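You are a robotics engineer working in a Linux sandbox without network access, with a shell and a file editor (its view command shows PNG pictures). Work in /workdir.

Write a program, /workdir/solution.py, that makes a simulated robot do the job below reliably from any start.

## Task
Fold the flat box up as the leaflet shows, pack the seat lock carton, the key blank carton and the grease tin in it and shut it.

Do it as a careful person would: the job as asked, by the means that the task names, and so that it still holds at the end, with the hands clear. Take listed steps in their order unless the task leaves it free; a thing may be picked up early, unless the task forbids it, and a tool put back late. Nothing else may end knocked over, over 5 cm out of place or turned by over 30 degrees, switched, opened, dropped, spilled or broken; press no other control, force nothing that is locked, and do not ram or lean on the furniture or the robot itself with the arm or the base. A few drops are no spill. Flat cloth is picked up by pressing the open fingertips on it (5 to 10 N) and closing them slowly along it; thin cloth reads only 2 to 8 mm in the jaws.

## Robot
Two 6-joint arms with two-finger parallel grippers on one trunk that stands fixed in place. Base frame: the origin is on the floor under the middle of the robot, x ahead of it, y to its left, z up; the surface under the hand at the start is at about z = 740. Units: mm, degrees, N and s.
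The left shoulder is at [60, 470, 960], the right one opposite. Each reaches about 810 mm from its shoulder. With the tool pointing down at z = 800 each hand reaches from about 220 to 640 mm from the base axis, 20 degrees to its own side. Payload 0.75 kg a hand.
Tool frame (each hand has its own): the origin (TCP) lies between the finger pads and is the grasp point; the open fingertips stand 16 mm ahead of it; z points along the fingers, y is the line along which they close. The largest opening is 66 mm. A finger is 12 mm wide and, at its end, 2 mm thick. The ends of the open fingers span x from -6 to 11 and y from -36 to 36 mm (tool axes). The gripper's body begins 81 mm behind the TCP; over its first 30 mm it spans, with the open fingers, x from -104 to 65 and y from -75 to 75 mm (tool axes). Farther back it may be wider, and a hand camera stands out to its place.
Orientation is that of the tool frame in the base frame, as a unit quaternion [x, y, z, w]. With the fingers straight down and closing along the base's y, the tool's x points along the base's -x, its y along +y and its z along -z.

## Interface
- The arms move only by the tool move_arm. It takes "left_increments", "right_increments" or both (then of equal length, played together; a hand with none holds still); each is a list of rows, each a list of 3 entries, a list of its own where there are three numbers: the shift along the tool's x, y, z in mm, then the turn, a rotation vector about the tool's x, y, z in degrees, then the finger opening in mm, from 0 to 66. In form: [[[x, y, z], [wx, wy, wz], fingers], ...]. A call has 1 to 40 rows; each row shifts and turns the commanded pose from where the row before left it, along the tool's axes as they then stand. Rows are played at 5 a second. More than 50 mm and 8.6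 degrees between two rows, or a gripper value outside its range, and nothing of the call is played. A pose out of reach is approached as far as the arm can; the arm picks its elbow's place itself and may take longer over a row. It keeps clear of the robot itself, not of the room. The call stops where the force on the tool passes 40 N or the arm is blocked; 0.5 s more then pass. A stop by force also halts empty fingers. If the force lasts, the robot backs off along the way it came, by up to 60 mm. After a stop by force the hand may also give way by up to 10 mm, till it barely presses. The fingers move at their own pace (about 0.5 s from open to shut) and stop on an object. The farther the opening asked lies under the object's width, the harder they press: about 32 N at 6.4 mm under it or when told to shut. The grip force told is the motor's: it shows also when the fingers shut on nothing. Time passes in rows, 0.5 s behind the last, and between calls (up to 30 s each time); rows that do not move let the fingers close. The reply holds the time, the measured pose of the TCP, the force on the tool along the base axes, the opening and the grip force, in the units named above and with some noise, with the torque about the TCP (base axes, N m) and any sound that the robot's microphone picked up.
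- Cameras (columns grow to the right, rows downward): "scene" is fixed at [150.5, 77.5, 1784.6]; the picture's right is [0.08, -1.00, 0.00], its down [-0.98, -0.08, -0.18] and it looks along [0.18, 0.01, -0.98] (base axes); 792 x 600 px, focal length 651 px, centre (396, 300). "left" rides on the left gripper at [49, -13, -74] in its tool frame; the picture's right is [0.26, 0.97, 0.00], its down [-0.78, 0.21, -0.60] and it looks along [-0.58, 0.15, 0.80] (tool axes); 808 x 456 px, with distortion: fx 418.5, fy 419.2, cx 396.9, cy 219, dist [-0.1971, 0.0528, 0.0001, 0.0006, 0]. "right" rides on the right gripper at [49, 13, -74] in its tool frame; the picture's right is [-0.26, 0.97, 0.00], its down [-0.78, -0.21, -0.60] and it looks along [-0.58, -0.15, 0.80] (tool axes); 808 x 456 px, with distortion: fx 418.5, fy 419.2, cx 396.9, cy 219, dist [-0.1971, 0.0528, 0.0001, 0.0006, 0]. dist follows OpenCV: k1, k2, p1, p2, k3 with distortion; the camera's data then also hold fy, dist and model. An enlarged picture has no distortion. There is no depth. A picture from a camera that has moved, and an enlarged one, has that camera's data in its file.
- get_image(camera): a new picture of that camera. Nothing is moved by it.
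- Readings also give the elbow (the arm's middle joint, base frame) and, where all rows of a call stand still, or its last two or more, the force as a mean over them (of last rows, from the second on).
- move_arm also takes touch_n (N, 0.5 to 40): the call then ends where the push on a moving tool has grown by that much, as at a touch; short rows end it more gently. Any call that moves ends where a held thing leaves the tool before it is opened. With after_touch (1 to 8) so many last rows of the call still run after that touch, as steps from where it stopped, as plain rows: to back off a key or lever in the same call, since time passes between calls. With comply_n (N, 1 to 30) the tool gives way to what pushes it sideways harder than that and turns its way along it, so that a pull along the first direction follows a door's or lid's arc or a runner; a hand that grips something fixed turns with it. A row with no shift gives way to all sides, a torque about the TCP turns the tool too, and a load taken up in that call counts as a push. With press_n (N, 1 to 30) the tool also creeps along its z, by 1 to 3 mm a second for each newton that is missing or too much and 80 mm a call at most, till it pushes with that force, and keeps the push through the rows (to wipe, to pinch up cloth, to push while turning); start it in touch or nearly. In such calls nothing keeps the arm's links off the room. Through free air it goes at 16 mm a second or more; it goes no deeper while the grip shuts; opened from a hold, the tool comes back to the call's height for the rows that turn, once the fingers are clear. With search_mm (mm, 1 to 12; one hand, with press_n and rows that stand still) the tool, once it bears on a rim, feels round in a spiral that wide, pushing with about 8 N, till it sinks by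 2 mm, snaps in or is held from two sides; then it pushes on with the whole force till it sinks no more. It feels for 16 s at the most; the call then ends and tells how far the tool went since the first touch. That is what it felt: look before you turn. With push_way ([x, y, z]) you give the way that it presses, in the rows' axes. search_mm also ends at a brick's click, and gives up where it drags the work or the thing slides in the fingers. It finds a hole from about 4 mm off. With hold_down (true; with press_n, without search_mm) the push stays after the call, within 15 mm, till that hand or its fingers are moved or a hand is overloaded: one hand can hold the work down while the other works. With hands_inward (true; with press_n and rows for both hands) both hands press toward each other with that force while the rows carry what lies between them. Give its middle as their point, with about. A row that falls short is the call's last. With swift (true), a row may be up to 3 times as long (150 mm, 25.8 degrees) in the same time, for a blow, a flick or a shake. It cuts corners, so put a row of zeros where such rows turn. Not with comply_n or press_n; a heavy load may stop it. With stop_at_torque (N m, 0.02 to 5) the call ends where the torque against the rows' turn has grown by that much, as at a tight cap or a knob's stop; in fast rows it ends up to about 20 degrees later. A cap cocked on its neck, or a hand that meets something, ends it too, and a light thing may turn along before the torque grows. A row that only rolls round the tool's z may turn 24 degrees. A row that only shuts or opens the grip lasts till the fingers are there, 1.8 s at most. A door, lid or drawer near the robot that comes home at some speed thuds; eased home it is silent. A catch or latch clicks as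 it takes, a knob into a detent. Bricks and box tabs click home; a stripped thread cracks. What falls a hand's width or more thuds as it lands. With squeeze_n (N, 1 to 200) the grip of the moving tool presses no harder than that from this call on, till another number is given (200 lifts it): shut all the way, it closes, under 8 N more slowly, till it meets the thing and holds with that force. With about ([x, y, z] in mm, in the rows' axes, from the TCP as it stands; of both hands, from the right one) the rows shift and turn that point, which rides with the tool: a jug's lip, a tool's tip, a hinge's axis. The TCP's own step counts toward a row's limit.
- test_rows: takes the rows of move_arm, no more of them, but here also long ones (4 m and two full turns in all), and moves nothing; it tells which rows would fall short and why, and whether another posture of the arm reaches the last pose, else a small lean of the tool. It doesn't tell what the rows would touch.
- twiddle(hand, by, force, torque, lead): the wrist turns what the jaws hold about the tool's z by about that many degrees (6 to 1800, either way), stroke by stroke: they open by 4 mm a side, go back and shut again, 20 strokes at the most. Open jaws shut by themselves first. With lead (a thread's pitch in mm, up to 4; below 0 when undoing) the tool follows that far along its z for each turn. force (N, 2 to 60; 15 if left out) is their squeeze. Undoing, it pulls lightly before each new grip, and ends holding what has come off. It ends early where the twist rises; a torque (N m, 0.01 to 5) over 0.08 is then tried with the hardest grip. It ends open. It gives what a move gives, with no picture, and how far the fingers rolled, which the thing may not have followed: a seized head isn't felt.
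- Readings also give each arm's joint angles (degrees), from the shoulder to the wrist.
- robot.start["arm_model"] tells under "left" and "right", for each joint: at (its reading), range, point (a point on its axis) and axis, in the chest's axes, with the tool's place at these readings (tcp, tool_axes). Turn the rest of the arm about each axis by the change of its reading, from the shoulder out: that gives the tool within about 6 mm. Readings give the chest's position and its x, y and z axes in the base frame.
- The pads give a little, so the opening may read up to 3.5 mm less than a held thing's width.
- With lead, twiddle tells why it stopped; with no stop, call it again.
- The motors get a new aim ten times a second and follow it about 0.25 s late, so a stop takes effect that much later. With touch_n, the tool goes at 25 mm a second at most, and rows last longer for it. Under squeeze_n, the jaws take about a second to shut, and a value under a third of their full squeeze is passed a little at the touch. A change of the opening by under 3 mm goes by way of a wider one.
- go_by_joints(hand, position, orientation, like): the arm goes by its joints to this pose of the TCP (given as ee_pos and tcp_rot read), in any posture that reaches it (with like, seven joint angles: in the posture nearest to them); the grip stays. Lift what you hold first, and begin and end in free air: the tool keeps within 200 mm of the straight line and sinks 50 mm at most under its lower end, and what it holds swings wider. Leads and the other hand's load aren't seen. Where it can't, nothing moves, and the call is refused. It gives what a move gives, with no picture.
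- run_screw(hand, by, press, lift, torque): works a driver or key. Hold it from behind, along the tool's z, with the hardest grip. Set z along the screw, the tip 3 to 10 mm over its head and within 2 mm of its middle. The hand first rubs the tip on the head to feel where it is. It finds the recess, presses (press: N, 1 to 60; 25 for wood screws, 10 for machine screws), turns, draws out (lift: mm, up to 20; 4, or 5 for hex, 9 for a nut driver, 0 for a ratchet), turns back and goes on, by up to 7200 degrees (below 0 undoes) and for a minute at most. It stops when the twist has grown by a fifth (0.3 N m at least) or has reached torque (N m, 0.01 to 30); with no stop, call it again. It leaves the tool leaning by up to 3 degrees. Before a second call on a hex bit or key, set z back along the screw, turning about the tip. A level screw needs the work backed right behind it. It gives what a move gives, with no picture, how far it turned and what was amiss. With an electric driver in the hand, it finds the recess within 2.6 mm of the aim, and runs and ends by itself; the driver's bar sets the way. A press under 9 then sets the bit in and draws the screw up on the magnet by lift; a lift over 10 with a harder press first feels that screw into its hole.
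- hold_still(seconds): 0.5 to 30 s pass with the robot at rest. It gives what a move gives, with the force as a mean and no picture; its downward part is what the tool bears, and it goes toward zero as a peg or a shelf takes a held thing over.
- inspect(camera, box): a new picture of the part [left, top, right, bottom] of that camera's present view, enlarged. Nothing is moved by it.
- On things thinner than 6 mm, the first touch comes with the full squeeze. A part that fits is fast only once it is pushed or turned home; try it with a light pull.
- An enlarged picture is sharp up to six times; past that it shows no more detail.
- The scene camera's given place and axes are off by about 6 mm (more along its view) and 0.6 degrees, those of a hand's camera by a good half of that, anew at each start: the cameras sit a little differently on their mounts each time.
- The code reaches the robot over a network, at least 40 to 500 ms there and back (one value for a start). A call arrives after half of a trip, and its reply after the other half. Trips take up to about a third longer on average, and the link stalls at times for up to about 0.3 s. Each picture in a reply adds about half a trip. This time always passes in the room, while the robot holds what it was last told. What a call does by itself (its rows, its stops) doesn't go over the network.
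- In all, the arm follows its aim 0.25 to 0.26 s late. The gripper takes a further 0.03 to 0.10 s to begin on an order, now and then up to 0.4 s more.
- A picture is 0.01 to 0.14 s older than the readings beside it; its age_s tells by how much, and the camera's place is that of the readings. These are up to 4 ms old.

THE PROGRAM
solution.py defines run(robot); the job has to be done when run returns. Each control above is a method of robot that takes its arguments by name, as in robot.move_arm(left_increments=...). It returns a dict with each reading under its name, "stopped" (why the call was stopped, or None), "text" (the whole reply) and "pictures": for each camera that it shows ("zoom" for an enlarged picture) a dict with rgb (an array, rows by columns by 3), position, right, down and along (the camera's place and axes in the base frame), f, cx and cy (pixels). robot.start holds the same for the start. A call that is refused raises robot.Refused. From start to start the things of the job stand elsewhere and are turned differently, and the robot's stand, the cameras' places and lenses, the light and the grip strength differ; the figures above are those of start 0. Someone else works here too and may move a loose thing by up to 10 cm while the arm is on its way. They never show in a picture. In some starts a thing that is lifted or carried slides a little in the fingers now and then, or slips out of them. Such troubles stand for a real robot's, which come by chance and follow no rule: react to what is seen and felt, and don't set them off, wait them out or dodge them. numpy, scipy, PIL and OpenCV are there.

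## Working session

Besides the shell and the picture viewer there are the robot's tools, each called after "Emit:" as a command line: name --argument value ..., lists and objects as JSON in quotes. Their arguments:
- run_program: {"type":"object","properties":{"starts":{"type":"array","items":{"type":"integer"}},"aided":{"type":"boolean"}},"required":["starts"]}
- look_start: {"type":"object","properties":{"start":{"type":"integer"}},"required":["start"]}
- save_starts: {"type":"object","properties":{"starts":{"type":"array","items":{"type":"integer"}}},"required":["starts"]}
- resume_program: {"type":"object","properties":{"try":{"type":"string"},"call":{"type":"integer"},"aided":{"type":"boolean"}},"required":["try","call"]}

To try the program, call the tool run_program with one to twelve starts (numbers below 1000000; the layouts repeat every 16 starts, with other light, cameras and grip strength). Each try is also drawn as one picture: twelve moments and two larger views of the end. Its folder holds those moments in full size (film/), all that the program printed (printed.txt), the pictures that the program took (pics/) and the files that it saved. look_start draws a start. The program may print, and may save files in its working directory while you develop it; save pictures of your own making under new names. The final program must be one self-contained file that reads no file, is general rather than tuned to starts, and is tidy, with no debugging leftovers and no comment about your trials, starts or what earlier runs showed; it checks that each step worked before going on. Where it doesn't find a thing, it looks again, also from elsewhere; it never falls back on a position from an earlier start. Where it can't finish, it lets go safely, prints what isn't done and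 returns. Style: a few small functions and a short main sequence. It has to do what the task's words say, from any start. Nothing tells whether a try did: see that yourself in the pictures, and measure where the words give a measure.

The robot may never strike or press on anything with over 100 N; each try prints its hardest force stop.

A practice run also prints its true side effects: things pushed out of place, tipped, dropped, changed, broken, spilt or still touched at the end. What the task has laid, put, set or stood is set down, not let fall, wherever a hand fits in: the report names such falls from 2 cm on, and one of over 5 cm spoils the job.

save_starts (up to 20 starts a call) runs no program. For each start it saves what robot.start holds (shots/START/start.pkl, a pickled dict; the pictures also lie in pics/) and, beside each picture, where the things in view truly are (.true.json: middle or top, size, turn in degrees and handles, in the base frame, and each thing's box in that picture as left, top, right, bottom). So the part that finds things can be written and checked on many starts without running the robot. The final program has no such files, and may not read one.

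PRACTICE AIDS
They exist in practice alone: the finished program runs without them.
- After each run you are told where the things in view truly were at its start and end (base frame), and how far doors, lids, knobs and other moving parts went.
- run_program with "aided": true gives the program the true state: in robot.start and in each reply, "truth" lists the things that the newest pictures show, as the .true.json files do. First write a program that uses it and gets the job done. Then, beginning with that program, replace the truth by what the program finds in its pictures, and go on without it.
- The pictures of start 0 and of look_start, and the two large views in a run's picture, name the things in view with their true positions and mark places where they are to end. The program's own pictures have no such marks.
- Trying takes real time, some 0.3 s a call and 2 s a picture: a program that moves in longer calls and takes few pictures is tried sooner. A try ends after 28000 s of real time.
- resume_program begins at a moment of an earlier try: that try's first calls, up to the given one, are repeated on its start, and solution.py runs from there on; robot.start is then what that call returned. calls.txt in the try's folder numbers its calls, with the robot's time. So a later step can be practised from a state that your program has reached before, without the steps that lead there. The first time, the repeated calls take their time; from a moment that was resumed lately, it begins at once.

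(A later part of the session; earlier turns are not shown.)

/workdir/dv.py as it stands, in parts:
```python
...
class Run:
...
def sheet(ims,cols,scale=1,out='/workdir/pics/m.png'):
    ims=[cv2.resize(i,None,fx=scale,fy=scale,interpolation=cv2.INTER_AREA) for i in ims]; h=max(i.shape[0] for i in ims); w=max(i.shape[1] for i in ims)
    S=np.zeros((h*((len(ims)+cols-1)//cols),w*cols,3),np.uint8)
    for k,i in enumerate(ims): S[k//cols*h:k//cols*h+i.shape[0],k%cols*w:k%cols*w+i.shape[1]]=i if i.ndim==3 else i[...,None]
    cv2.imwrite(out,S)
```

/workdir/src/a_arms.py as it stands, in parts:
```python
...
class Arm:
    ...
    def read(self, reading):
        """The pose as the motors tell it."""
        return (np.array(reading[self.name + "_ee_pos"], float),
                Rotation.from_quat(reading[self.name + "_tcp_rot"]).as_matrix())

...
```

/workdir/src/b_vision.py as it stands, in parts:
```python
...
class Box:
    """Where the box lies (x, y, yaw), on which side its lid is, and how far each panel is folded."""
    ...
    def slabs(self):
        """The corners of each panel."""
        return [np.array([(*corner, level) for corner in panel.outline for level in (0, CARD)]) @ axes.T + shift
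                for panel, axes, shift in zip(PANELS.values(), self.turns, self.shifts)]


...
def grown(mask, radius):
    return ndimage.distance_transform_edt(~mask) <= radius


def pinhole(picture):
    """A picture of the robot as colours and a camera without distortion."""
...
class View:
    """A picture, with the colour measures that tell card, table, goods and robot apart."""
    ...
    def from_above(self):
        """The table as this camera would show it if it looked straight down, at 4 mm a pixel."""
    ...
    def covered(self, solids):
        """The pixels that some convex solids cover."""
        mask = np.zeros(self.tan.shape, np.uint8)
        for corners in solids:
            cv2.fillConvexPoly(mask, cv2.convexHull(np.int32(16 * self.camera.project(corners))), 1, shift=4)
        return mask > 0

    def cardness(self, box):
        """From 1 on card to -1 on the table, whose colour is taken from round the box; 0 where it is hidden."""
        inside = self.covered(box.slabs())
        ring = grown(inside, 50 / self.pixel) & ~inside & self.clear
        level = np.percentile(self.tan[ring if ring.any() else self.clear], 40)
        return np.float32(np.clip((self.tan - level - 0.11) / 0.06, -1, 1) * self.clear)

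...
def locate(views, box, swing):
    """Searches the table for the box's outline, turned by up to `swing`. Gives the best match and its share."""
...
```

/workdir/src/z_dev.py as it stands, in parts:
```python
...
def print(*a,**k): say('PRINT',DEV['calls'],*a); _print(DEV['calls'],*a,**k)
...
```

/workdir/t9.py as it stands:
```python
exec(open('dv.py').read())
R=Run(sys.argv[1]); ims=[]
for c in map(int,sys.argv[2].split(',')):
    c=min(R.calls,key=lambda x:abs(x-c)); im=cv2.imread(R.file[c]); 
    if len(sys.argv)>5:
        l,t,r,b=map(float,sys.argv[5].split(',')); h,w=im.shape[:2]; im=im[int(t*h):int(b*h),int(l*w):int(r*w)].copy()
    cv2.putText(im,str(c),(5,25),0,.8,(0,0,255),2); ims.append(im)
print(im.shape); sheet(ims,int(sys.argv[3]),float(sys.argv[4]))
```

Emit:
run_program --starts '[100,101,139,17,9,13]' --aided true

```text
start 100: the program ran to its end; ended at 1188 s after 614 calls; force stops 0; side effects: none; picture: runs/080_start100/film.png
truly, at the start (base frame, mm): flat box middle [469.0, 28.0, 741.0], turned 172.0 degrees; seat lock carton middle [511.0, -390.0, 751.0], turned 124.0 degrees; flat box inside top [469.0, 26.0, 743.0], turned 172.0 degrees; key blank carton middle [295.0, -505.0, 749.0], turned -92.0 degrees; grease tin middle [436.0, 266.0, 750.0], turned 140.0 degrees; flat box right side middle [365.0, 43.0, 741.0], turned to -0.0 degrees (shut 90.0, open 0.0); flat box right front ear middle [378.0, 137.0, 741.0], turned to -0.0 degrees (shut 90.0, open 0.0); flat box right back ear middle [352.0, -49.0, 741.0], turned to 0.0 degrees (shut 90.0, open 0.0); flat box front wall middle [482.0, 120.0, 741.0], turned to -0.0 degrees (shut 90.0, open 0.0); flat box wall top middle [486.0, 147.0, 741.0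], turned to -0.0 degrees (shut 90.0, open 0.0); flat box back wall middle [456.0, -64.0, 741.0], turned to -0.0 degrees (shut 90.0, open 0.0); flat box inner wall middle [489.0, 173.0, 741.0], turned to 0.0 degrees (shut 90.0, open 0.0); flat box right lid wing middle [350.0, -140.0, 741.0], turned to 0.0 degrees (shut 90.0, open 0.0); flat box left side middle [573.0, 14.0, 741.0], turned to -0.0 degrees (shut 90.0, open 0.0); flat box lid flap middle [433.0, -232.0, 741.0], turned to 0.0 degrees (shut 90.0, open 0.0); flat box lid middle [444.0, -150.0, 741.0], turned to 0.0 degrees (shut 90.0, open 0.0)
truly, at the end (base frame, mm): flat box middle [388.0, 4.0, 741.0], turned 179.0 degrees; seat lock carton middle [390.0, -33.0, 754.0], turned 179.0 degrees; flat box inside top [388.0, 3.0, 743.0], turned 179.0 degrees; key blank carton middle [295.0, -505.0, 749.0], turned -92.0 degrees; grease tin middle [571.0, 294.0, 750.0], turned 140.0 degrees; flat box left back ear middle [443.0, -60.0, 766.0], turned to 95.3 degrees (shut 90.0, open 0.0); flat box right back ear middle [332.0, -59.0, 765.0], turned to 93.1 degrees (shut 90.0, open 0.0); flat box back wall middle [387.0, -86.0, 751.0], turned to 23.9 degrees (shut 90.0, open 0.0); flat box wall top middle [389.0, 70.0, 789.0], turned to 81.0 degrees (shut 90.0, open 0.0); flat box left side middle [470.0, 3.0, 765.0], turned to 88.7 degrees (shut 90.0, open 0.0); flat box right side middle [306.0, 6.0, 765.0], turned to 89.4 degrees (shut 90.0, open 0.0); flat box inner wall middle [389.0, 67.0, 766.0], turned to 98.0 degrees (shut 90.0, open 0.0); flat box front wall middle [389.0, 74.0, 765.0], turned to 89.5 degrees (shut 90.0, open 0.0); flat box left front ear middle [442.0, 69.0, 766.0], turned to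 89.6 degrees (shut 90.0, open 0.0); flat box right front ear middle [337.0, 71.0, 765.0], turned to 89.6 degrees (shut 90.0, open 0.0); flat box lid middle [386.0, -166.0, 787.0], turned to 0.1 degrees (shut 90.0, open 0.0)
truly, parts that move: flat box right side turns from 90 (shut) to 0 (open) degrees: -0 at the start, -0 to 138.7 on the way, 89.4 at the end; flat box right front ear turns from 90 (shut) to 0 (open) degrees: -0 at the start, -7.1 to 141.6 on the way, 89.6 at the end; flat box right back ear turns from 90 (shut) to 0 (open) degrees: 0 at the start, -7.1 to 172 on the way, 93.1 at the end; flat box front wall turns from 90 (shut) to 0 (open) degrees: -0 at the start, -0 to 100.6 on the way, 89.5 at the end; flat box wall top turns from 90 (shut) to 0 (open) degrees: -0 at the start, -0 to 106.7 on the way, 81 at the end; flat box back wall turns from 90 (shut) to 0 (open) degrees: -0 at the start, -0.5 to 66.4 on the way, 23.9 at the end; flat box inner wall turns from 90 (shut) to 0 (open) degrees: 0 at the start, 0 to 104 on the way, 98 at the end; flat box right lid wing turns from 90 (shut) to 0 (open) degrees: 0 at the start, 0 to 172 on the way, 90.9 at the end
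580 Packing: out of reach
583 Packing: out of reach
586 Packing: out of reach
589 Packing: out of reach
592 Packing: out of reach
595 Packing: out of reach
598 Packing: out of reach
601 Packing: out of reach
604 Packing: out of reach
607 Packing: out of reach
610 Packing: out of reach
614 Not done (the goods do not go into the box): the key blank carton is not packed, the grease tin is not packed, the lid is not shut
BRIEF 614 cpu46 1187.7 grea slide FS=69/70 NS=71/72 FBE=91/91x2 NBE=87/94 FFE=72/73 NFE=73/72 top=52/55+1 front=48/46 grea drag clicks2:81+98 FBE=96/95 NBE=93/92 drag FW=-1/92 NW=91/91 flap=-1/50 drag back=24/24 seat SETBACK@580 SETBACK@583 SETBACK@586 SETBACK@589 SETBACK@592 SETBACK@595 SETBACK@598 SETBACK@601 SETBACK@604 SETBACK@607 SETBACK@610 SETBACK@612 | (388,4,-1.0) err(2.5,-0.3,-0.1) front90 top81/90 inner98/90 back24 FS89 FFE90 FBE95 NS89 NFE90 NBE93

start 101: the program ran to its end; ended at 27 s after 18 calls; force stops 0; side effects: none; picture: runs/080_start101/film.png
truly, at the start (base frame, mm): flat box middle [475.0, 20.0, 741.0], turned -14.0 degrees; seat lock carton middle [443.0, -217.0, 751.0], turned -175.0 degrees; flat box inside top [475.0, 22.0, 743.0], turned -14.0 degrees; key blank carton middle [463.0, -324.0, 749.0], turned -7.0 degrees; grease tin middle [669.0, 399.0, 750.0], turned 157.0 degrees; flat box left back ear middle [395.0, 135.0, 741.0], turned to 0.0 degrees (shut 90.0, open 0.0); flat box left side middle [373.0, 46.0, 741.0], turned to -0.0 degrees (shut 90.0, open 0.0); flat box left lid wing middle [428.0, 221.0, 741.0], turned to 0.0 degrees (shut 90.0, open 0.0); flat box back wall middle [497.0, 110.0, 741.0], turned to -0.0 degrees (shut 90.0, open 0.0); flat box left front ear middle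 [350.0, -46.0, 741.0], turned to -0.0 degrees (shut 90.0, open 0.0); flat box lid middle [519.0, 195.0, 741.0], turned to -0.0 degrees (shut 90.0, open 0.0); flat box inner wall middle [439.0, -121.0, 741.0], turned to 0.0 degrees (shut 90.0, open 0.0); flat box wall top middle [445.0, -96.0, 741.0], turned to -0.0 degrees (shut 90.0, open 0.0); flat box front wall middle [452.0, -70.0, 741.0], turned to -0.0 degrees (shut 90.0, open 0.0); flat box lid flap middle [539.0, 275.0, 741.0], turned to 0.0 degrees (shut 90.0, open 0.0); flat box right back ear middle [599.0, 84.0, 741.0], turned to 0.0 degrees (shut 90.0, open 0.0)
truly, at the end (base frame, mm): flat box middle [475.0, 20.0, 741.0], turned -14.0 degrees; seat lock carton middle [443.0, -217.0, 751.0], turned -175.0 degrees; flat box inside top [475.0, 22.0, 743.0], turned -14.0 degrees; key blank carton middle [463.0, -324.0, 749.0], turned -7.0 degrees; grease tin middle [669.0, 399.0, 750.0], turned 157.0 degrees; flat box left back ear middle [395.0, 135.0, 741.0], turned to 0.0 degrees (shut 90.0, open 0.0); flat box left front ear middle [350.0, -46.0, 741.0], turned to -0.0 degrees (shut 90.0, open 0.0); flat box left side middle [373.0, 46.0, 741.0], turned to -0.0 degrees (shut 90.0, open 0.0); flat box inner wall middle [439.0, -121.0, 741.0], turned to 0.0 degrees (shut 90.0, open 0.0); flat box wall top middle [445.0, -96.0, 741.0], turned to -0.0 degrees (shut 90.0, open 0.0); flat box left lid wing middle [428.0, 221.0, 741.0], turned to 0.0 degrees (shut 90.0, open 0.0); flat box front wall middle [452.0, -70.0, 741.0], turned to -0.0 degrees (shut 90.0, open 0.0); flat box back wall middle [497.0, 110.0, 741.0], turned to -0.0 degrees (shut 90.0, open 0.0); flat box lid middle [519.0, 195.0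, 741.0], turned to -0.0 degrees (shut 90.0, open 0.0); flat box right front ear middle [553.0, -97.0, 741.0], turned to -0.0 degrees (shut 90.0, open 0.0); flat box lid flap middle [539.0, 275.0, 741.0], turned to 0.0 degrees (shut 90.0, open 0.0)
truly, parts that move: flat box left back ear turns from 90 (shut) to 0 (open) degrees: 0 at the start, 0 to 0 on the way, 0 at the end; flat box left side turns from 90 (shut) to 0 (open) degrees: -0 at the start, -0 to -0 on the way, -0 at the end; flat box left lid wing turns from 90 (shut) to 0 (open) degrees: 0 at the start, 0 to 0 on the way, 0 at the end; flat box back wall turns from 90 (shut) to 0 (open) degrees: -0 at the start, -0 to -0 on the way, -0 at the end; flat box left front ear turns from 90 (shut) to 0 (open) degrees: -0 at the start, -0 to -0 on the way, -0 at the end; flat box lid turns from 90 (shut) to 0 (open) degrees: -0 at the start, -0 to -0 on the way, -0 at the end; flat box inner wall turns from 90 (shut) to 0 (open) degrees: 0 at the start, 0 to 0 on the way, 0 at the end; flat box wall top turns from 90 (shut) to 0 (open) degrees: -0 at the start, -0 to -0 on the way, -0 at the end
18 Not done (the flat box was not found): the box is not folded, the seat lock carton is not packed, the key blank carton is not packed, the grease tin is not packed, the lid is not shut
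BRIEF 18 cpu4 25.6 SETBACK@18 | None

start 139: the program ran to its end; ended at 291 s after 140 calls; force stops 0; side effects: none; picture: runs/080_start139/film.png
truly, at the start (base frame, mm): flat box middle [363.0, -42.0, 741.0], turned -4.0 degrees; seat lock carton middle [333.0, -263.0, 751.0], turned 119.0 degrees; flat box inside top [363.0, -40.0, 743.0], turned -4.0 degrees; key blank carton middle [495.0, -399.0, 749.0], turned 104.0 degrees; grease tin middle [576.0, 225.0, 750.0], turned -76.0 degrees; flat box back wall middle [370.0, 50.0, 741.0], turned to -0.0 degrees (shut 90.0, open 0.0); flat box left back ear middle [265.0, 57.0, 741.0], turned to 0.0 degrees (shut 90.0, open 0.0); flat box lid middle [376.0, 138.0, 741.0], turned to -0.0 degrees (shut 90.0, open 0.0); flat box left lid wing middle [282.0, 147.0, 741.0], turned to 0.0 degrees (shut 90.0, open 0.0); flat box left side middle [258.0, -34.0, 741.0], turned to -0.0 degrees (shut 90.0, open 0.0); flat box right back ear middle [474.0, 42.0, 741.0], turned to 0.0 degrees (shut 90.0, open 0.0); flat box right lid wing middle [471.0, 134.0, 741.0], turned to 0.0 degrees (shut 90.0, open 0.0); flat box right side middle [468.0, -50.0, 741.0], turned to -0.0 degrees (shut 90.0, open 0.0); flat box lid flap middle [382.0, 220.0, 741.0], turned to 0.0 degrees (shut 90.0, open 0.0); flat box front wall middle [356.0, -135.0, 741.0], turned to -0.0 degrees (shut 90.0, open 0.0); flat box left front ear middle [252.0, -129.0, 741.0], turned to -0.0 degrees (shut 90.0, open 0.0)
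truly, at the end (base frame, mm): flat box middle [363.0, -42.0, 741.0], turned -4.0 degrees; seat lock carton middle [533.0, -276.0, 751.0], turned -180.0 degrees; flat box inside top [363.0, -40.0, 743.0], turned -4.0 degrees; key blank carton middle [495.0, -399.0, 749.0], turned 104.0 degrees; grease tin middle [576.0, 225.0, 750.0], turned -76.0 degrees; flat box lid flap middle [382.0, 220.0, 741.0], turned to 0.0 degrees (shut 90.0, open 0.0); flat box inner wall middle [353.0, -188.0, 741.0], turned to 0.0 degrees (shut 90.0, open 0.0); flat box left lid wing middle [282.0, 147.0, 741.0], turned to 0.0 degrees (shut 90.0, open 0.0); flat box wall top middle [355.0, -161.0, 741.0], turned to -0.0 degrees (shut 90.0, open 0.0); flat box lid middle [376.0, 138.0, 741.0], turned to -0.0 degrees (shut 90.0, open 0.0); flat box front wall middle [356.0, -135.0, 741.0], turned to -0.0 degrees (shut 90.0, open 0.0); flat box left front ear middle [252.0, -129.0, 741.0], turned to -0.0 degrees (shut 90.0, open 0.0); flat box right front ear middle [461.0, -144.0, 741.0], turned to -0.0 degrees (shut 90.0, open 0.0); flat box right lid wing middle [471.0, 134.0, 741.0], turned to 0.0 degrees (shut 90.0, open 0.0); flat box left back ear middle [265.0, 57.0, 741.0], turned to 0.0 degrees (shut 90.0, open 0.0); flat box back wall middle [370.0, 50.0, 741.0], turned to -0.0 degrees (shut 90.0, open 0.0)
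truly, parts that move: flat box back wall turns from 90 (shut) to 0 (open) degrees: -0 at the start, -0 to -0 on the way, -0 at the end; flat box left back ear turns from 90 (shut) to 0 (open) degrees: 0 at the start, 0 to 0 on the way, 0 at the end; flat box lid turns from 90 (shut) to 0 (open) degrees: -0 at the start, -0 to -0 on the way, -0 at the end; flat box left lid wing turns from 90 (shut) to 0 (open) degrees: 0 at the start, 0 to 0 on the way, 0 at the end; flat box left side turns from 90 (shut) to 0 (open) degrees: -0 at the start, -0 to -0 on the way, -0 at the end; flat box right back ear turns from 90 (shut) to 0 (open) degrees: 0 at the start, 0 to 0 on the way, 0 at the end; flat box right lid wing turns from 90 (shut) to 0 (open) degrees: 0 at the start, 0 to 0 on the way, 0 at the end; flat box right side turns from 90 (shut) to 0 (open) degrees: -0 at the start, -0 to -0 on the way, -0 at the end
86 Putting the grease tin aside: no arm can take the grease tin there
95 Putting the grease tin aside: no arm can take the grease tin there
104 Putting the grease tin aside: no arm can take the grease tin there
113 Putting the grease tin aside: no arm can take the grease tin there
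122 Putting the grease tin aside: no arm can take the grease tin there
131 Putting the grease tin aside: no arm can take the grease tin there
140 Putting the grease tin aside: no arm can take the grease tin there
140 Not done (no room could be made for the box): the box is not folded, the seat lock carton is not packed, the key blank carton is not packed, the grease tin is not packed, the lid is not shut
BRIEF 140 cpu25 290.8 seat SETBACK@86 SETBACK@95 SETBACK@104 SETBACK@113 SETBACK@122 SETBACK@131 SETBACK@140 SETBACK@140 | None

start 17: the program ran to its end; ended at 1091 s after 613 calls; force stops 0; side effects: none; picture: runs/080_start17/film.png
truly, at the start (base frame, mm): flat box middle [426.0, -125.0, 741.0], turned 18.0 degrees; seat lock carton middle [430.0, -390.0, 751.0], turned 62.0 degrees; flat box inside top [425.0, -124.0, 743.0], turned 18.0 degrees; key blank carton middle [536.0, -360.0, 749.0], turned 70.0 degrees; grease tin middle [473.0, 241.0, 750.0], turned -93.0 degrees; flat box lid middle [371.0, 46.0, 741.0], turned to -0.0 degrees (shut 90.0, open 0.0); flat box lid flap middle [346.0, 125.0, 741.0], turned to 0.0 degrees (shut 90.0, open 0.0); flat box left lid wing middle [280.0, 21.0, 741.0], turned to 0.0 degrees (shut 90.0, open 0.0); flat box inner wall middle [470.0, -265.0, 741.0], turned to 0.0 degrees (shut 90.0, open 0.0); flat box wall top middle [462.0, -239.0, 741.0], turned to -0.0 degrees (shut 90.0, open 0.0); flat box back wall middle [398.0, -37.0, 741.0], turned to -0.0 degrees (shut 90.0, open 0.0); flat box right lid wing middle [461.0, 78.0, 741.0], turned to 0.0 degrees (shut 90.0, open 0.0); flat box front wall middle [454.0, -214.0, 741.0], turned to -0.0 degrees (shut 90.0, open 0.0);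 flat box left front ear middle [354.0, -248.0, 741.0], turned to -0.0 degrees (shut 90.0, open 0.0); flat box left back ear middle [298.0, -69.0, 741.0], turned to 0.0 degrees (shut 90.0, open 0.0); flat box right back ear middle [498.0, -6.0, 741.0], turned to 0.0 degrees (shut 90.0, open 0.0)
truly, at the end (base frame, mm): flat box middle [381.0, -3.0, 741.0], turned 0.0 degrees; seat lock carton middle [382.0, 32.0, 754.0], turned -180.0 degrees; flat box inside top [381.0, -1.0, 743.0], turned 0.0 degrees; key blank carton middle [419.0, -24.0, 752.0], turned -2.0 degrees; grease tin middle [348.0, -22.0, 753.0], turned -153.0 degrees; flat box wall top middle [382.0, -69.0, 789.0], turned to 83.3 degrees (shut 90.0, open 0.0); flat box inner wall middle [382.0, -65.0, 766.0], turned to 95.8 degrees (shut 90.0, open 0.0); flat box front wall middle [382.0, -73.0, 765.0], turned to 89.4 degrees (shut 90.0, open 0.0); flat box left side middle [299.0, -3.0, 765.0], turned to 88.8 degrees (shut 90.0, open 0.0); flat box left back ear middle [326.0, 61.0, 765.0], turned to 91.9 degrees (shut 90.0, open 0.0); flat box right side middle [463.0, -3.0, 765.0], turned to 88.8 degrees (shut 90.0, open 0.0); flat box right back ear middle [437.0, 61.0, 765.0], turned to 93.8 degrees (shut 90.0, open 0.0); flat box back wall middle [381.0, 88.0, 751.0], turned to 23.4 degrees (shut 90.0, open 0.0); flat box left lid wing middle [304.0, 164.0, 803.0], turned to 90.5 degrees (shut 90.0, open 0.0); flat box lid middle [381.0, 168.0, 785.0], turned to -0.3 degrees (shut 90.0, open 0.0); flat box right lid wing middle [458.0, 164.0, 803.0], turned to 90.8 degrees (shut 90.0, open 0.0)
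truly, parts that move: flat box lid turns from 90 (shut) to 0 (open) degrees: -0 at the start, -0.9 to 9.5 on the way, -0.3 at the end; flat box lid flap turns from 90 (shut) to 0 (open) degrees: 0 at the start, 0 to 105.2 on the way, 50.5 at the end; flat box left lid wing turns from 90 (shut) to 0 (open) degrees: 0 at the start, 0 to 172 on the way, 90.5 at the end; flat box inner wall turns from 90 (shut) to 0 (open) degrees: 0 at the start, -0.6 to 101.6 on the way, 95.8 at the end; flat box wall top turns from 90 (shut) to 0 (open) degrees: -0 at the start, -0 to 106.1 on the way, 83.3 at the end; flat box back wall turns from 90 (shut) to 0 (open) degrees: -0 at the start, -0.9 to 66.8 on the way, 23.4 at the end; flat box right lid wing turns from 90 (shut) to 0 (open) degrees: 0 at the start, 0 to 172 on the way, 90.8 at the end; flat box front wall turns from 90 (shut) to 0 (open) degrees: -0 at the start, -0 to 96.2 on the way, 89.4 at the end
585 Packing: out of reach
588 Packing: out of reach
591 Packing: out of reach
594 Packing: out of reach
597 Packing: out of reach
600 Packing: out of reach
603 Packing: out of reach
606 Packing: out of reach
609 Packing: out of reach
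613 Not done (the goods do not go into the box): the lid is not shut
BRIEF 613 cpu50 1090.6 grea slide slide FS=69/70 NS=71/73 FBE=89/89x2 NBE=87/90 FFE=72/74 NFE=72/66 top=52/53+1 front=46/47 clicks2:83+96 FBE=94/93 NBE=92/91 drag FW=-1/92 NW=91/91 flap=51/51 drag back=24/23 seat key  grea SETBACK@585 SETBACK@588 SETBACK@591 SETBACK@594 SETBACK@597 SETBACK@600 SETBACK@603 SETBACK@606 SETBACK@609 SETBACK@611 | (385,-3,-0.0) err(5.5,-1.7,-0.5) front89 top83/90 inner96/90 back24 flap50 FS89 FFE90 FBE94 NS90 NBE92 NW91/87

start 9: the program ran to its end; ended at 986 s after 548 calls; force stops 0; side effects: none; picture: runs/080_start9/film.png
truly, at the start (base frame, mm): flat box middle [440.0, -122.0, 741.0], turned 13.0 degrees; seat lock carton middle [590.0, -270.0, 751.0], turned -80.0 degrees; flat box inside top [439.0, -121.0, 743.0], turned 13.0 degrees; key blank carton middle [385.0, -378.0, 749.0], turned -115.0 degrees; grease tin middle [398.0, 342.0, 750.0], turned -51.0 degrees; flat box left front ear middle [358.0, -238.0, 741.0], turned to -0.0 degrees (shut 90.0, open 0.0); flat box wall top middle [466.0, -239.0, 741.0], turned to -0.0 degrees (shut 90.0, open 0.0); flat box inner wall middle [472.0, -265.0, 741.0], turned to 0.0 degrees (shut 90.0, open 0.0); flat box front wall middle [460.0, -213.0, 741.0], turned to -0.0 degrees (shut 90.0, open 0.0); flat box left lid wing middle [307.0, 35.0, 741.0], turned to 0.0 degrees (shut 90.0, open 0.0); flat box lid middle [400.0, 53.0, 741.0], turned to -0.0 degrees (shut 90.0, open 0.0); flat box lid flap middle [382.0, 134.0, 741.0], turned to 0.0 degrees (shut 90.0, open 0.0); flat box left side middle [337.0, -146.0, 741.0], turned to -0.0 degrees (shut 90.0, open 0.0); flat box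 back wall middle [419.0, -32.0, 741.0], turned to -0.0 degrees (shut 90.0, open 0.0); flat box left back ear middle [317.0, -56.0, 741.0], turned to 0.0 degrees (shut 90.0, open 0.0); flat box right front ear middle [563.0, -192.0, 741.0], turned to -0.0 degrees (shut 90.0, open 0.0)
truly, at the end (base frame, mm): flat box middle [383.0, -10.0, 741.0], turned 1.0 degrees; seat lock carton middle [388.0, 30.0, 754.0], turned 3.0 degrees; flat box inside top [383.0, -8.0, 743.0], turned 1.0 degrees; key blank carton middle [425.0, -28.0, 752.0], turned 178.0 degrees; grease tin middle [352.0, -28.0, 753.0], turned -51.0 degrees; flat box wall top middle [384.0, -76.0, 789.0], turned to 83.4 degrees (shut 90.0, open 0.0); flat box inner wall middle [384.0, -72.0, 766.0], turned to 95.6 degrees (shut 90.0, open 0.0); flat box left side middle [301.0, -11.0, 765.0], turned to 88.7 degrees (shut 90.0, open 0.0); flat box front wall middle [384.0, -79.0, 765.0], turned to 89.4 degrees (shut 90.0, open 0.0); flat box left back ear middle [327.0, 54.0, 766.0], turned to 92.5 degrees (shut 90.0, open 0.0); flat box right side middle [465.0, -9.0, 765.0], turned to 88.8 degrees (shut 90.0, open 0.0); flat box right back ear middle [438.0, 56.0, 765.0], turned to 91.8 degrees (shut 90.0, open 0.0); flat box back wall middle [382.0, 81.0, 751.0], turned to 23.5 degrees (shut 90.0, open 0.0); flat box left lid wing middle [304.0, 156.0, 803.0], turned to 91.7 degrees (shut 90.0, open 0.0); flat box lid middle [381.0, 161.0, 785.0], turned to -0.5 degrees (shut 90.0, open 0.0); flat box right lid wing middle [457.0, 158.0, 803.0], turned to 91.2 degrees (shut 90.0, open 0.0)
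truly, parts that move: flat box left front ear turns from 90 (shut) to 0 (open) degrees: -0 at the start, -9.2 to 143.2 on the way, 89.6 at the end; flat box wall top turns from 90 (shut) to 0 (open) degrees: -0 at the start, -0 to 110.6 on the way, 83.4 at the end; flat box inner wall turns from 90 (shut) to 0 (open) degrees: 0 at the start, 0 to 108.9 on the way, 95.6 at the end; flat box front wall turns from 90 (shut) to 0 (open) degrees: -0 at the start, -0 to 98.1 on the way, 89.4 at the end; flat box left lid wing turns from 90 (shut) to 0 (open) degrees: 0 at the start, 0 to 172 on the way, 91.7 at the end; flat box lid turns from 90 (shut) to 0 (open) degrees: -0 at the start, -1 to 8.6 on the way, -0.5 at the end; flat box lid flap turns from 90 (shut) to 0 (open) degrees: 0 at the start, 0 to 107.4 on the way, 50.4 at the end; flat box left side turns from 90 (shut) to 0 (open) degrees: -0 at the start, -0 to 139.8 on the way, 88.7 at the end
256 Folding the front: a side has not come upright
520 Packing: out of reach
523 Packing: out of reach
526 Packing: out of reach
529 Packing: out of reach
532 Packing: out of reach
535 Packing: out of reach
538 Packing: out of reach
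541 Packing: out of reach
544 Packing: out of reach
548 Not done (the goods do not go into the box): the lid is not shut
BRIEF 548 cpu49 986.3 seat slide slide FS=-1/70 NS=-1/73 FBE=89/90 NBE=89/86 FFE=-1/74 NFE=74/75 top=55/55+1 front=48/48 SETBACK@256 clicks2:80+99 drag FBE=95/95 NBE=94/94 drag FW=-1/92 NW=92/92 flap=53/52 drag back=24/24 seat key  grea SETBACK@520 SETBACK@523 SETBACK@526 SETBACK@529 SETBACK@532 SETBACK@535 SETBACK@538 SETBACK@541 SETBACK@544 SETBACK@546 | (386,-9,0.9) err(5.0,1.5,-0.2) front89 top84/90 inner96/90 back24 flap50 FFE90 FW91 NFE90 NBE92 NW92/89

start 13: the program ran to its end; ended at 1043 s after 531 calls; force stops 0; side effects: none; picture: runs/080_start13/film.png
truly, at the start (base frame, mm): flat box middle [487.0, -47.0, 741.0], turned 11.0 degrees; seat lock carton middle [595.0, -293.0, 751.0], turned -62.0 degrees; flat box inside top [487.0, -45.0, 743.0], turned 11.0 degrees; key blank carton middle [479.0, -297.0, 749.0], turned -114.0 degrees; grease tin middle [583.0, 252.0, 750.0], turned 55.0 degrees; flat box left lid wing middle [359.0, 115.0, 741.0], turned to 0.0 degrees (shut 90.0, open 0.0); flat box left back ear middle [366.0, 24.0, 741.0], turned to 0.0 degrees (shut 90.0, open 0.0); flat box lid middle [453.0, 130.0, 741.0], turned to -0.0 degrees (shut 90.0, open 0.0); flat box back wall middle [469.0, 44.0, 741.0], turned to -0.0 degrees (shut 90.0, open 0.0); flat box left side middle [384.0, -67.0, 741.0], turned to -0.0 degrees (shut 90.0, open 0.0); flat box left front ear middle [402.0, -160.0, 741.0], turned to -0.0 degrees (shut 90.0, open 0.0); flat box lid flap middle [437.0, 212.0, 741.0], turned to 0.0 degrees (shut 90.0, open 0.0); flat box right lid wing middle [545.0, 151.0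, 741.0], turned to 0.0 degrees (shut 90.0, open 0.0); flat box right back ear middle [572.0, 63.0, 741.0], turned to 0.0 degrees (shut 90.0, open 0.0); flat box front wall middle [504.0, -138.0, 741.0], turned to -0.0 degrees (shut 90.0, open 0.0); flat box wall top middle [509.0, -164.0, 741.0], turned to -0.0 degrees (shut 90.0, open 0.0)
truly, at the end (base frame, mm): flat box middle [387.0, -7.0, 741.0], turned -1.0 degrees; seat lock carton middle [389.0, 34.0, 754.0], turned 2.0 degrees; flat box inside top [387.0, -5.0, 743.0], turned -1.0 degrees; key blank carton middle [429.0, -26.0, 752.0], turned 176.0 degrees; grease tin middle [355.0, -20.0, 753.0], turned 54.0 degrees; flat box wall top middle [385.0, -73.0, 789.0], turned to 84.2 degrees (shut 90.0, open 0.0); flat box inner wall middle [385.0, -69.0, 766.0], turned to 94.8 degrees (shut 90.0, open 0.0); flat box front wall middle [385.0, -76.0, 765.0], turned to 89.4 degrees (shut 90.0, open 0.0); flat box left front ear middle [333.0, -71.0, 766.0], turned to 89.6 degrees (shut 90.0, open 0.0); flat box left side middle [305.0, -5.0, 765.0], turned to 88.8 degrees (shut 90.0, open 0.0); flat box left back ear middle [332.0, 58.0, 765.0], turned to 94.2 degrees (shut 90.0, open 0.0); flat box right side middle [469.0, -8.0, 765.0], turned to 88.9 degrees (shut 90.0, open 0.0); flat box right back ear middle [443.0, 58.0, 765.0], turned to 90.6 degrees (shut 90.0, open 0.0); flat box back wall middle [388.0, 84.0, 751.0], turned to 24.4 degrees (shut 90.0, open 0.0); flat box left lid wing middle [314.0, 161.0, 805.0], turned to 92.2 degrees (shut 90.0, open 0.0); flat box lid middle [390.0, 164.0, 787.0], turned to -0.2 degrees (shut 90.0, open 0.0)
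truly, parts that move: flat box left lid wing turns from 90 (shut) to 0 (open) degrees: 0 at the start, 0 to 172 on the way, 92.2 at the end; flat box left back ear turns from 90 (shut) to 0 (open) degrees: 0 at the start, -7 to 172 on the way, 94.2 at the end; flat box lid turns from 90 (shut) to 0 (open) degrees: -0 at the start, -0.8 to 2.8 on the way, -0.2 at the end; flat box back wall turns from 90 (shut) to 0 (open) degrees: -0 at the start, -0.7 to 66.7 on the way, 24.4 at the end; flat box left side turns from 90 (shut) to 0 (open) degrees: -0 at the start, -0.1 to 138.9 on the way, 88.8 at the end; flat box left front ear turns from 90 (shut) to 0 (open) degrees: -0 at the start, -7 to 141.5 on the way, 89.6 at the end; flat box lid flap turns from 90 (shut) to 0 (open) degrees: 0 at the start, 0 to 105.2 on the way, 50.7 at the end; flat box right lid wing turns from 90 (shut) to 0 (open) degrees: 0 at the start, 0 to 172 on the way, 92.7 at the end
503 Packing: out of reach
506 Packing: out of reach
509 Packing: out of reach
512 Packing: out of reach
515 Packing: out of reach
518 Packing: out of reach
521 Packing: out of reach
524 Packing: out of reach
527 Packing: out of reach
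531 Not done (the goods do not go into the box): the lid is not shut
BRIEF 531 cpu48 1042.3 key  slide slide FS=-1/68 NS=-1/73 FBE=88/90 NBE=90/91 FFE=-1/74 NFE=74/75 top=56/56+1 front=47/47 drag clicks2:84+95 FBE=94/96 NBE=95/95 drag slip FW=-1/93 NW=92/93 flap=53/52 drag back=25/25 seat key  grea SETBACK@503 SETBACK@506 SETBACK@509 SETBACK@512 SETBACK@515 SETBACK@518 SETBACK@521 SETBACK@524 SETBACK@527 SETBACK@529 | (392,-6,-0.9) err(0.3,0.1,0.5) front89 top84/90 inner95/90 back24 flap51 FFE90 FW93 NFE90 NBE94 NW92/90
```

```bash
cd /workdir; for s in 100 17 9 13; do grep -m2 "out of reach" runs/080_start$s/log.txt | cut -c1-260; done; python3 - <<'EOF'
exec(open('dv.py').read())
for n,a,b in (('080_start9',514,524),('080_start100',574,583)):
  R=Run(n)
  for c,kw,act,arms in R.D['track']:
    if a<c<b:
      for k in (0,1):
        if ('left','right')[k]+'_increments' in kw: print(c,k,arms[k][0],arms[k][4],arms[k][7])
EOF
python3 t9.py 080_start101 4,5,6,10,14,18 3 0.6
```

```text
  NOTE 580 left hand out of reach, approached as far as the arm can: row 8 (row 8: the arm would meet the other arm; short by 13.0 mm and 1.0 degrees)
PRINT 580 Packing: out of reach
  NOTE 585 right hand out of reach, approached as far as the arm can: row 7 (row 7: the arm would meet the other arm; short by 4.0 mm and 0.0 degrees)
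PRINT 585 Packing: out of reach
  NOTE 520 right hand out of reach, approached as far as the arm can: row 8 (row 8: the arm would meet the other arm; short by 28.0 mm and 1.0 degrees)
PRINT 520 Packing: out of reach
  NOTE 503 right hand out of reach, approached as far as the arm can: row 8 (row 8: the arm would meet the other arm; short by 14.0 mm and 1.0 degrees)
PRINT 503 Packing: out of reach
515 0 [ -56.9   43.8   56.9   -5.4   72.  -151.6] [ -57.1   44.1   57.1   -5.5   71.6 -151.2] False
516 0 [ -56.9   53.1   62.9   -6.2   56.8 -149.8] [ -57.    53.2   63.1   -6.2   56.5 -149.6] False
517 0 [ -56.9   53.3   62.9   -6.2   56.6 -149.8] [ -57.    53.3   63.2   -6.2   56.4 -149.4] False
518 0 [ -56.9   53.3   62.9   -6.2   56.6 -149.8] [ -57.    53.4   63.2   -6.5   56.3 -149.5] False
519 0 [ -56.9   46.9   60.9   -5.7   65.  -150.8] [ -57.    47.    60.4   -5.6   65.1 -150.8] False
520 1 [ 54.7  35.7  64.2  -6.1  84.3 -33.9] [ 49.8  17.9  92.6  -3.6  70.  -39.1] False
521 0 [ -57.    46.9   60.4   -5.6   65.  -150.9] [ -57.    46.9   60.3   -5.6   65.1 -150.9] True
522 0 [ -56.6   41.7   58.4   -5.3   72.2 -151.2] [ -57.    46.9   60.2   -5.6   65.4 -150.8] True
523 1 [ 54.7  35.7  64.2  -6.1  84.3 -33.9] [ 49.8  18.   92.5  -3.6  70.1 -39.1] True
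575 1 [  54.6   44.4   55.1   -3.7   80.8 -124.5] [  54.9   44.6   55.3   -3.6   80.9 -124.3] False
576 1 [  54.5   53.4   61.8   -3.7   65.2 -124.4] [  54.7   53.4   61.9   -3.7   65.  -124.5] False
577 1 [  54.5   53.6   61.8   -3.7   65.  -124.4] [  54.6   53.5   62.    -3.7   64.9 -124.6] False
578 1 [  54.5   53.6   61.8   -3.7   65.  -124.4] [  54.6   53.5   62.1   -3.7   64.8 -124.7] False
579 1 [  54.6   47.3   59.5   -3.7   73.6 -124.5] [  54.6   47.2   59.6   -3.7   73.4 -124.8] False
580 0 [-53.9  37.   62.1   3.8  85.7  36.5] [-50.3  21.9  87.    1.9  73.   40.4] False
581 1 [  54.7   47.1   59.5   -3.7   73.5 -124.7] [  54.6   47.1   59.4   -3.6   73.6 -124.8] True
582 1 [  54.7   43.8   53.9   -3.7   82.4 -124.7] [  54.7   47.1   59.4   -3.7   73.6 -124.7] True
(600, 792, 3)
```

View /workdir/pics/m.png

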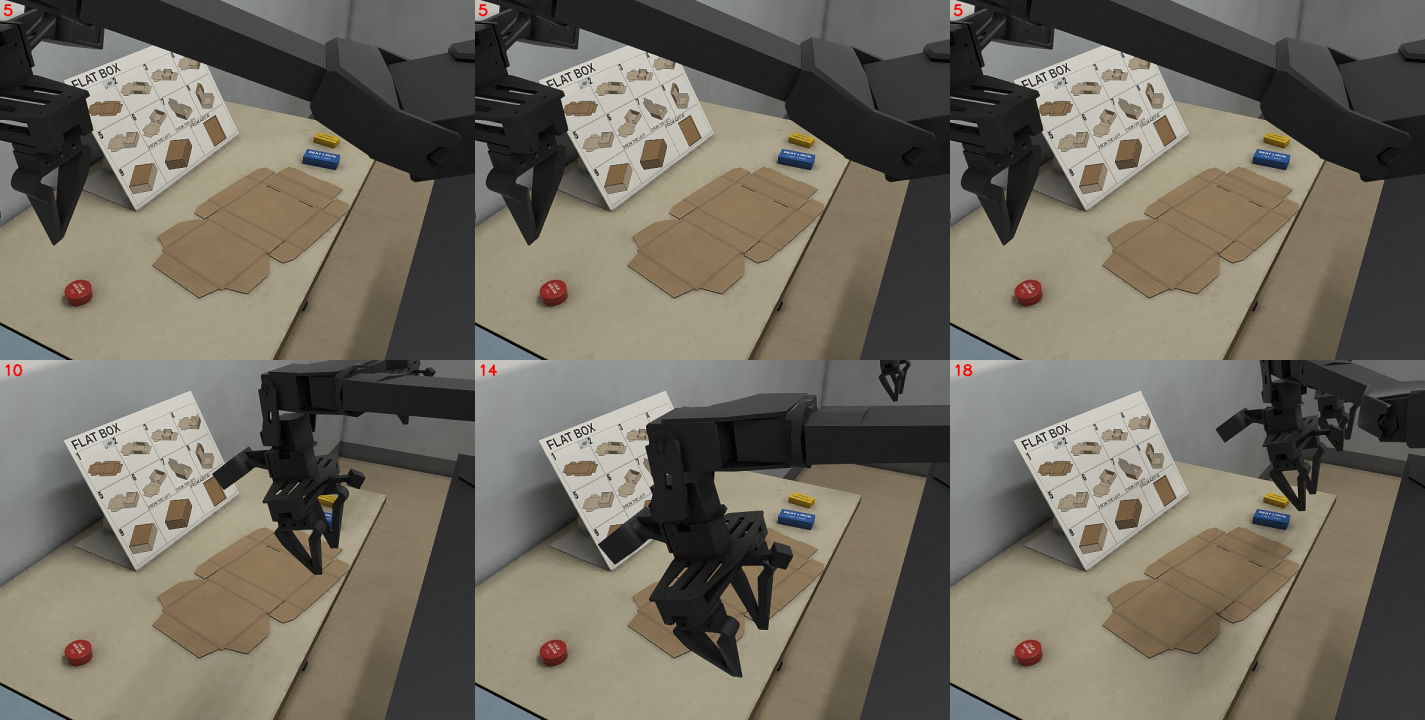

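```bash
cd /workdir && cat > t24.py <<'EOF'
exec(open('dv.py').read())
np.set_printoptions(precision=2,suppress=True,linewidth=200)
def load(i,cam='scene'):
    s=pickle.load(open(f'shots/{i}/start.pkl','rb')); T=json.load(open(f'shots/{i}/pics/000_scene.true.json')); T=T if isinstance(T,list) else T['things']
    b=[t for t in T if t['name']=='flat box'][0]; flip=abs(b['yaw'])>90
    box=Box(-1 if flip else 1,dict(x=b['centre'][0],y=b['centre'][1],yaw=(b['yaw']+90)%180-90))
    return View(*pinhole(s['pictures'][cam])),box,T
if __name__=='__main__':
  rows=[]
  for i in sorted(map(int,os.listdir('shots'))):
    v,box,T=load(i); t=v.from_above(); ins=t.covered(box.slabs())
    card=ndimage.binary_erosion(ins,iterations=5)&t.clear; ring=grown(ins,13)&~grown(ins,4)&t.clear
    if card.sum()<50: print(i,'hidden'); continue
    F=np.stack([t.tan,t.red-t.green,t.green-t.blue,t.green],-1); a,b=np.median(F[card],0),np.median(F[ring],0)
    rows.append((i,*a,*b,*(a-b),np.median(t.cardness(box)[card]),locate([v],Box(box.lid,dict(x=410,y=0)),90)[1] if 0 else 0))
  R=np.array(rows); print('diff tan,rg,gb,g: mean',R[:,9:13].mean(0),'sd',R[:,9:13].std(0),'min',R[:,9:13].min(0),'max',R[:,9:13].max(0))
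  for r in R[np.argsort(R[:,9])][:10]: print(r)
EOF
python3 t24.py; python3 - <<'EOF'
exec(open('/workdir/dv.py').read())
import os; os.chdir('/workdir')
R=Run.__new__(Run); D=pickle.load(open('runs/080_start101/dev.pkl','rb')); p=dict(D['log'][5]['pictures']['scene'],rgb=cv2.imread(sorted(glob.glob('runs/080_start101/pics/*scene.png'))[1])[...,::-1].copy())
v=View(*pinhole(p)); t=v.from_above(); g=Box(1,dict(x=410,y=0)); b,s=locate([v],g,90); print(b.state,s)
sheet([t.rgb[...,::-1],np.uint8(127+127*t.cardness(g)),np.uint8(np.clip(t.tan*400,0,255)),np.uint8(np.clip((t.red-t.green)*700,0,255))],2,2.5)
EOF
```

```text
diff tan,rg,gb,g: mean [ 0.23  0.11  0.12 -0.26] sd [0.01 0.01 0.01 0.04] min [ 0.2   0.1   0.09 -0.34] max [ 0.24  0.12  0.13 -0.17]
[139.     0.34   0.15   0.19   5.14   0.14   0.06   0.08   5.31   0.2    0.1    0.1   -0.17   1.     0.  ]
[154.     0.28   0.14   0.14   4.98   0.08   0.05   0.03   5.22   0.2    0.1    0.1   -0.24   1.     0.  ]
[106.     0.38   0.16   0.22   5.01   0.18   0.07   0.11   5.24   0.2    0.1    0.11  -0.23   1.     0.  ]
[127.     0.31   0.12   0.19   4.91   0.11   0.02   0.08   5.12   0.2    0.1    0.1   -0.21   1.     0.  ]
[143.     0.38   0.17   0.2    5.01   0.17   0.08   0.1    5.21   0.2    0.1    0.1   -0.2    1.     0.  ]
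[15.    0.43  0.2   0.24  4.63  0.23  0.09  0.14  4.79  0.2   0.11  0.09 -0.17  1.    0.  ]
[17.    0.4   0.17  0.23  5.02  0.19  0.08  0.12  5.24  0.21  0.1   0.11 -0.23  1.    0.  ]
[27.    0.44  0.18  0.26  4.98  0.23  0.08  0.15  5.2   0.21  0.1   0.11 -0.22  1.    0.  ]
[144.     0.32   0.13   0.19   4.98   0.11   0.03   0.08   5.18   0.21   0.1    0.11  -0.2    1.     0.  ]
[22.    0.37  0.16  0.21  4.93  0.16  0.05  0.1   5.17  0.21  0.1   0.11 -0.25  1.    0.  ]
{'x': np.float64(490.0), 'y': np.float64(24.0), 'yaw': np.float64(-15.0)} 0.5186705451168494
```

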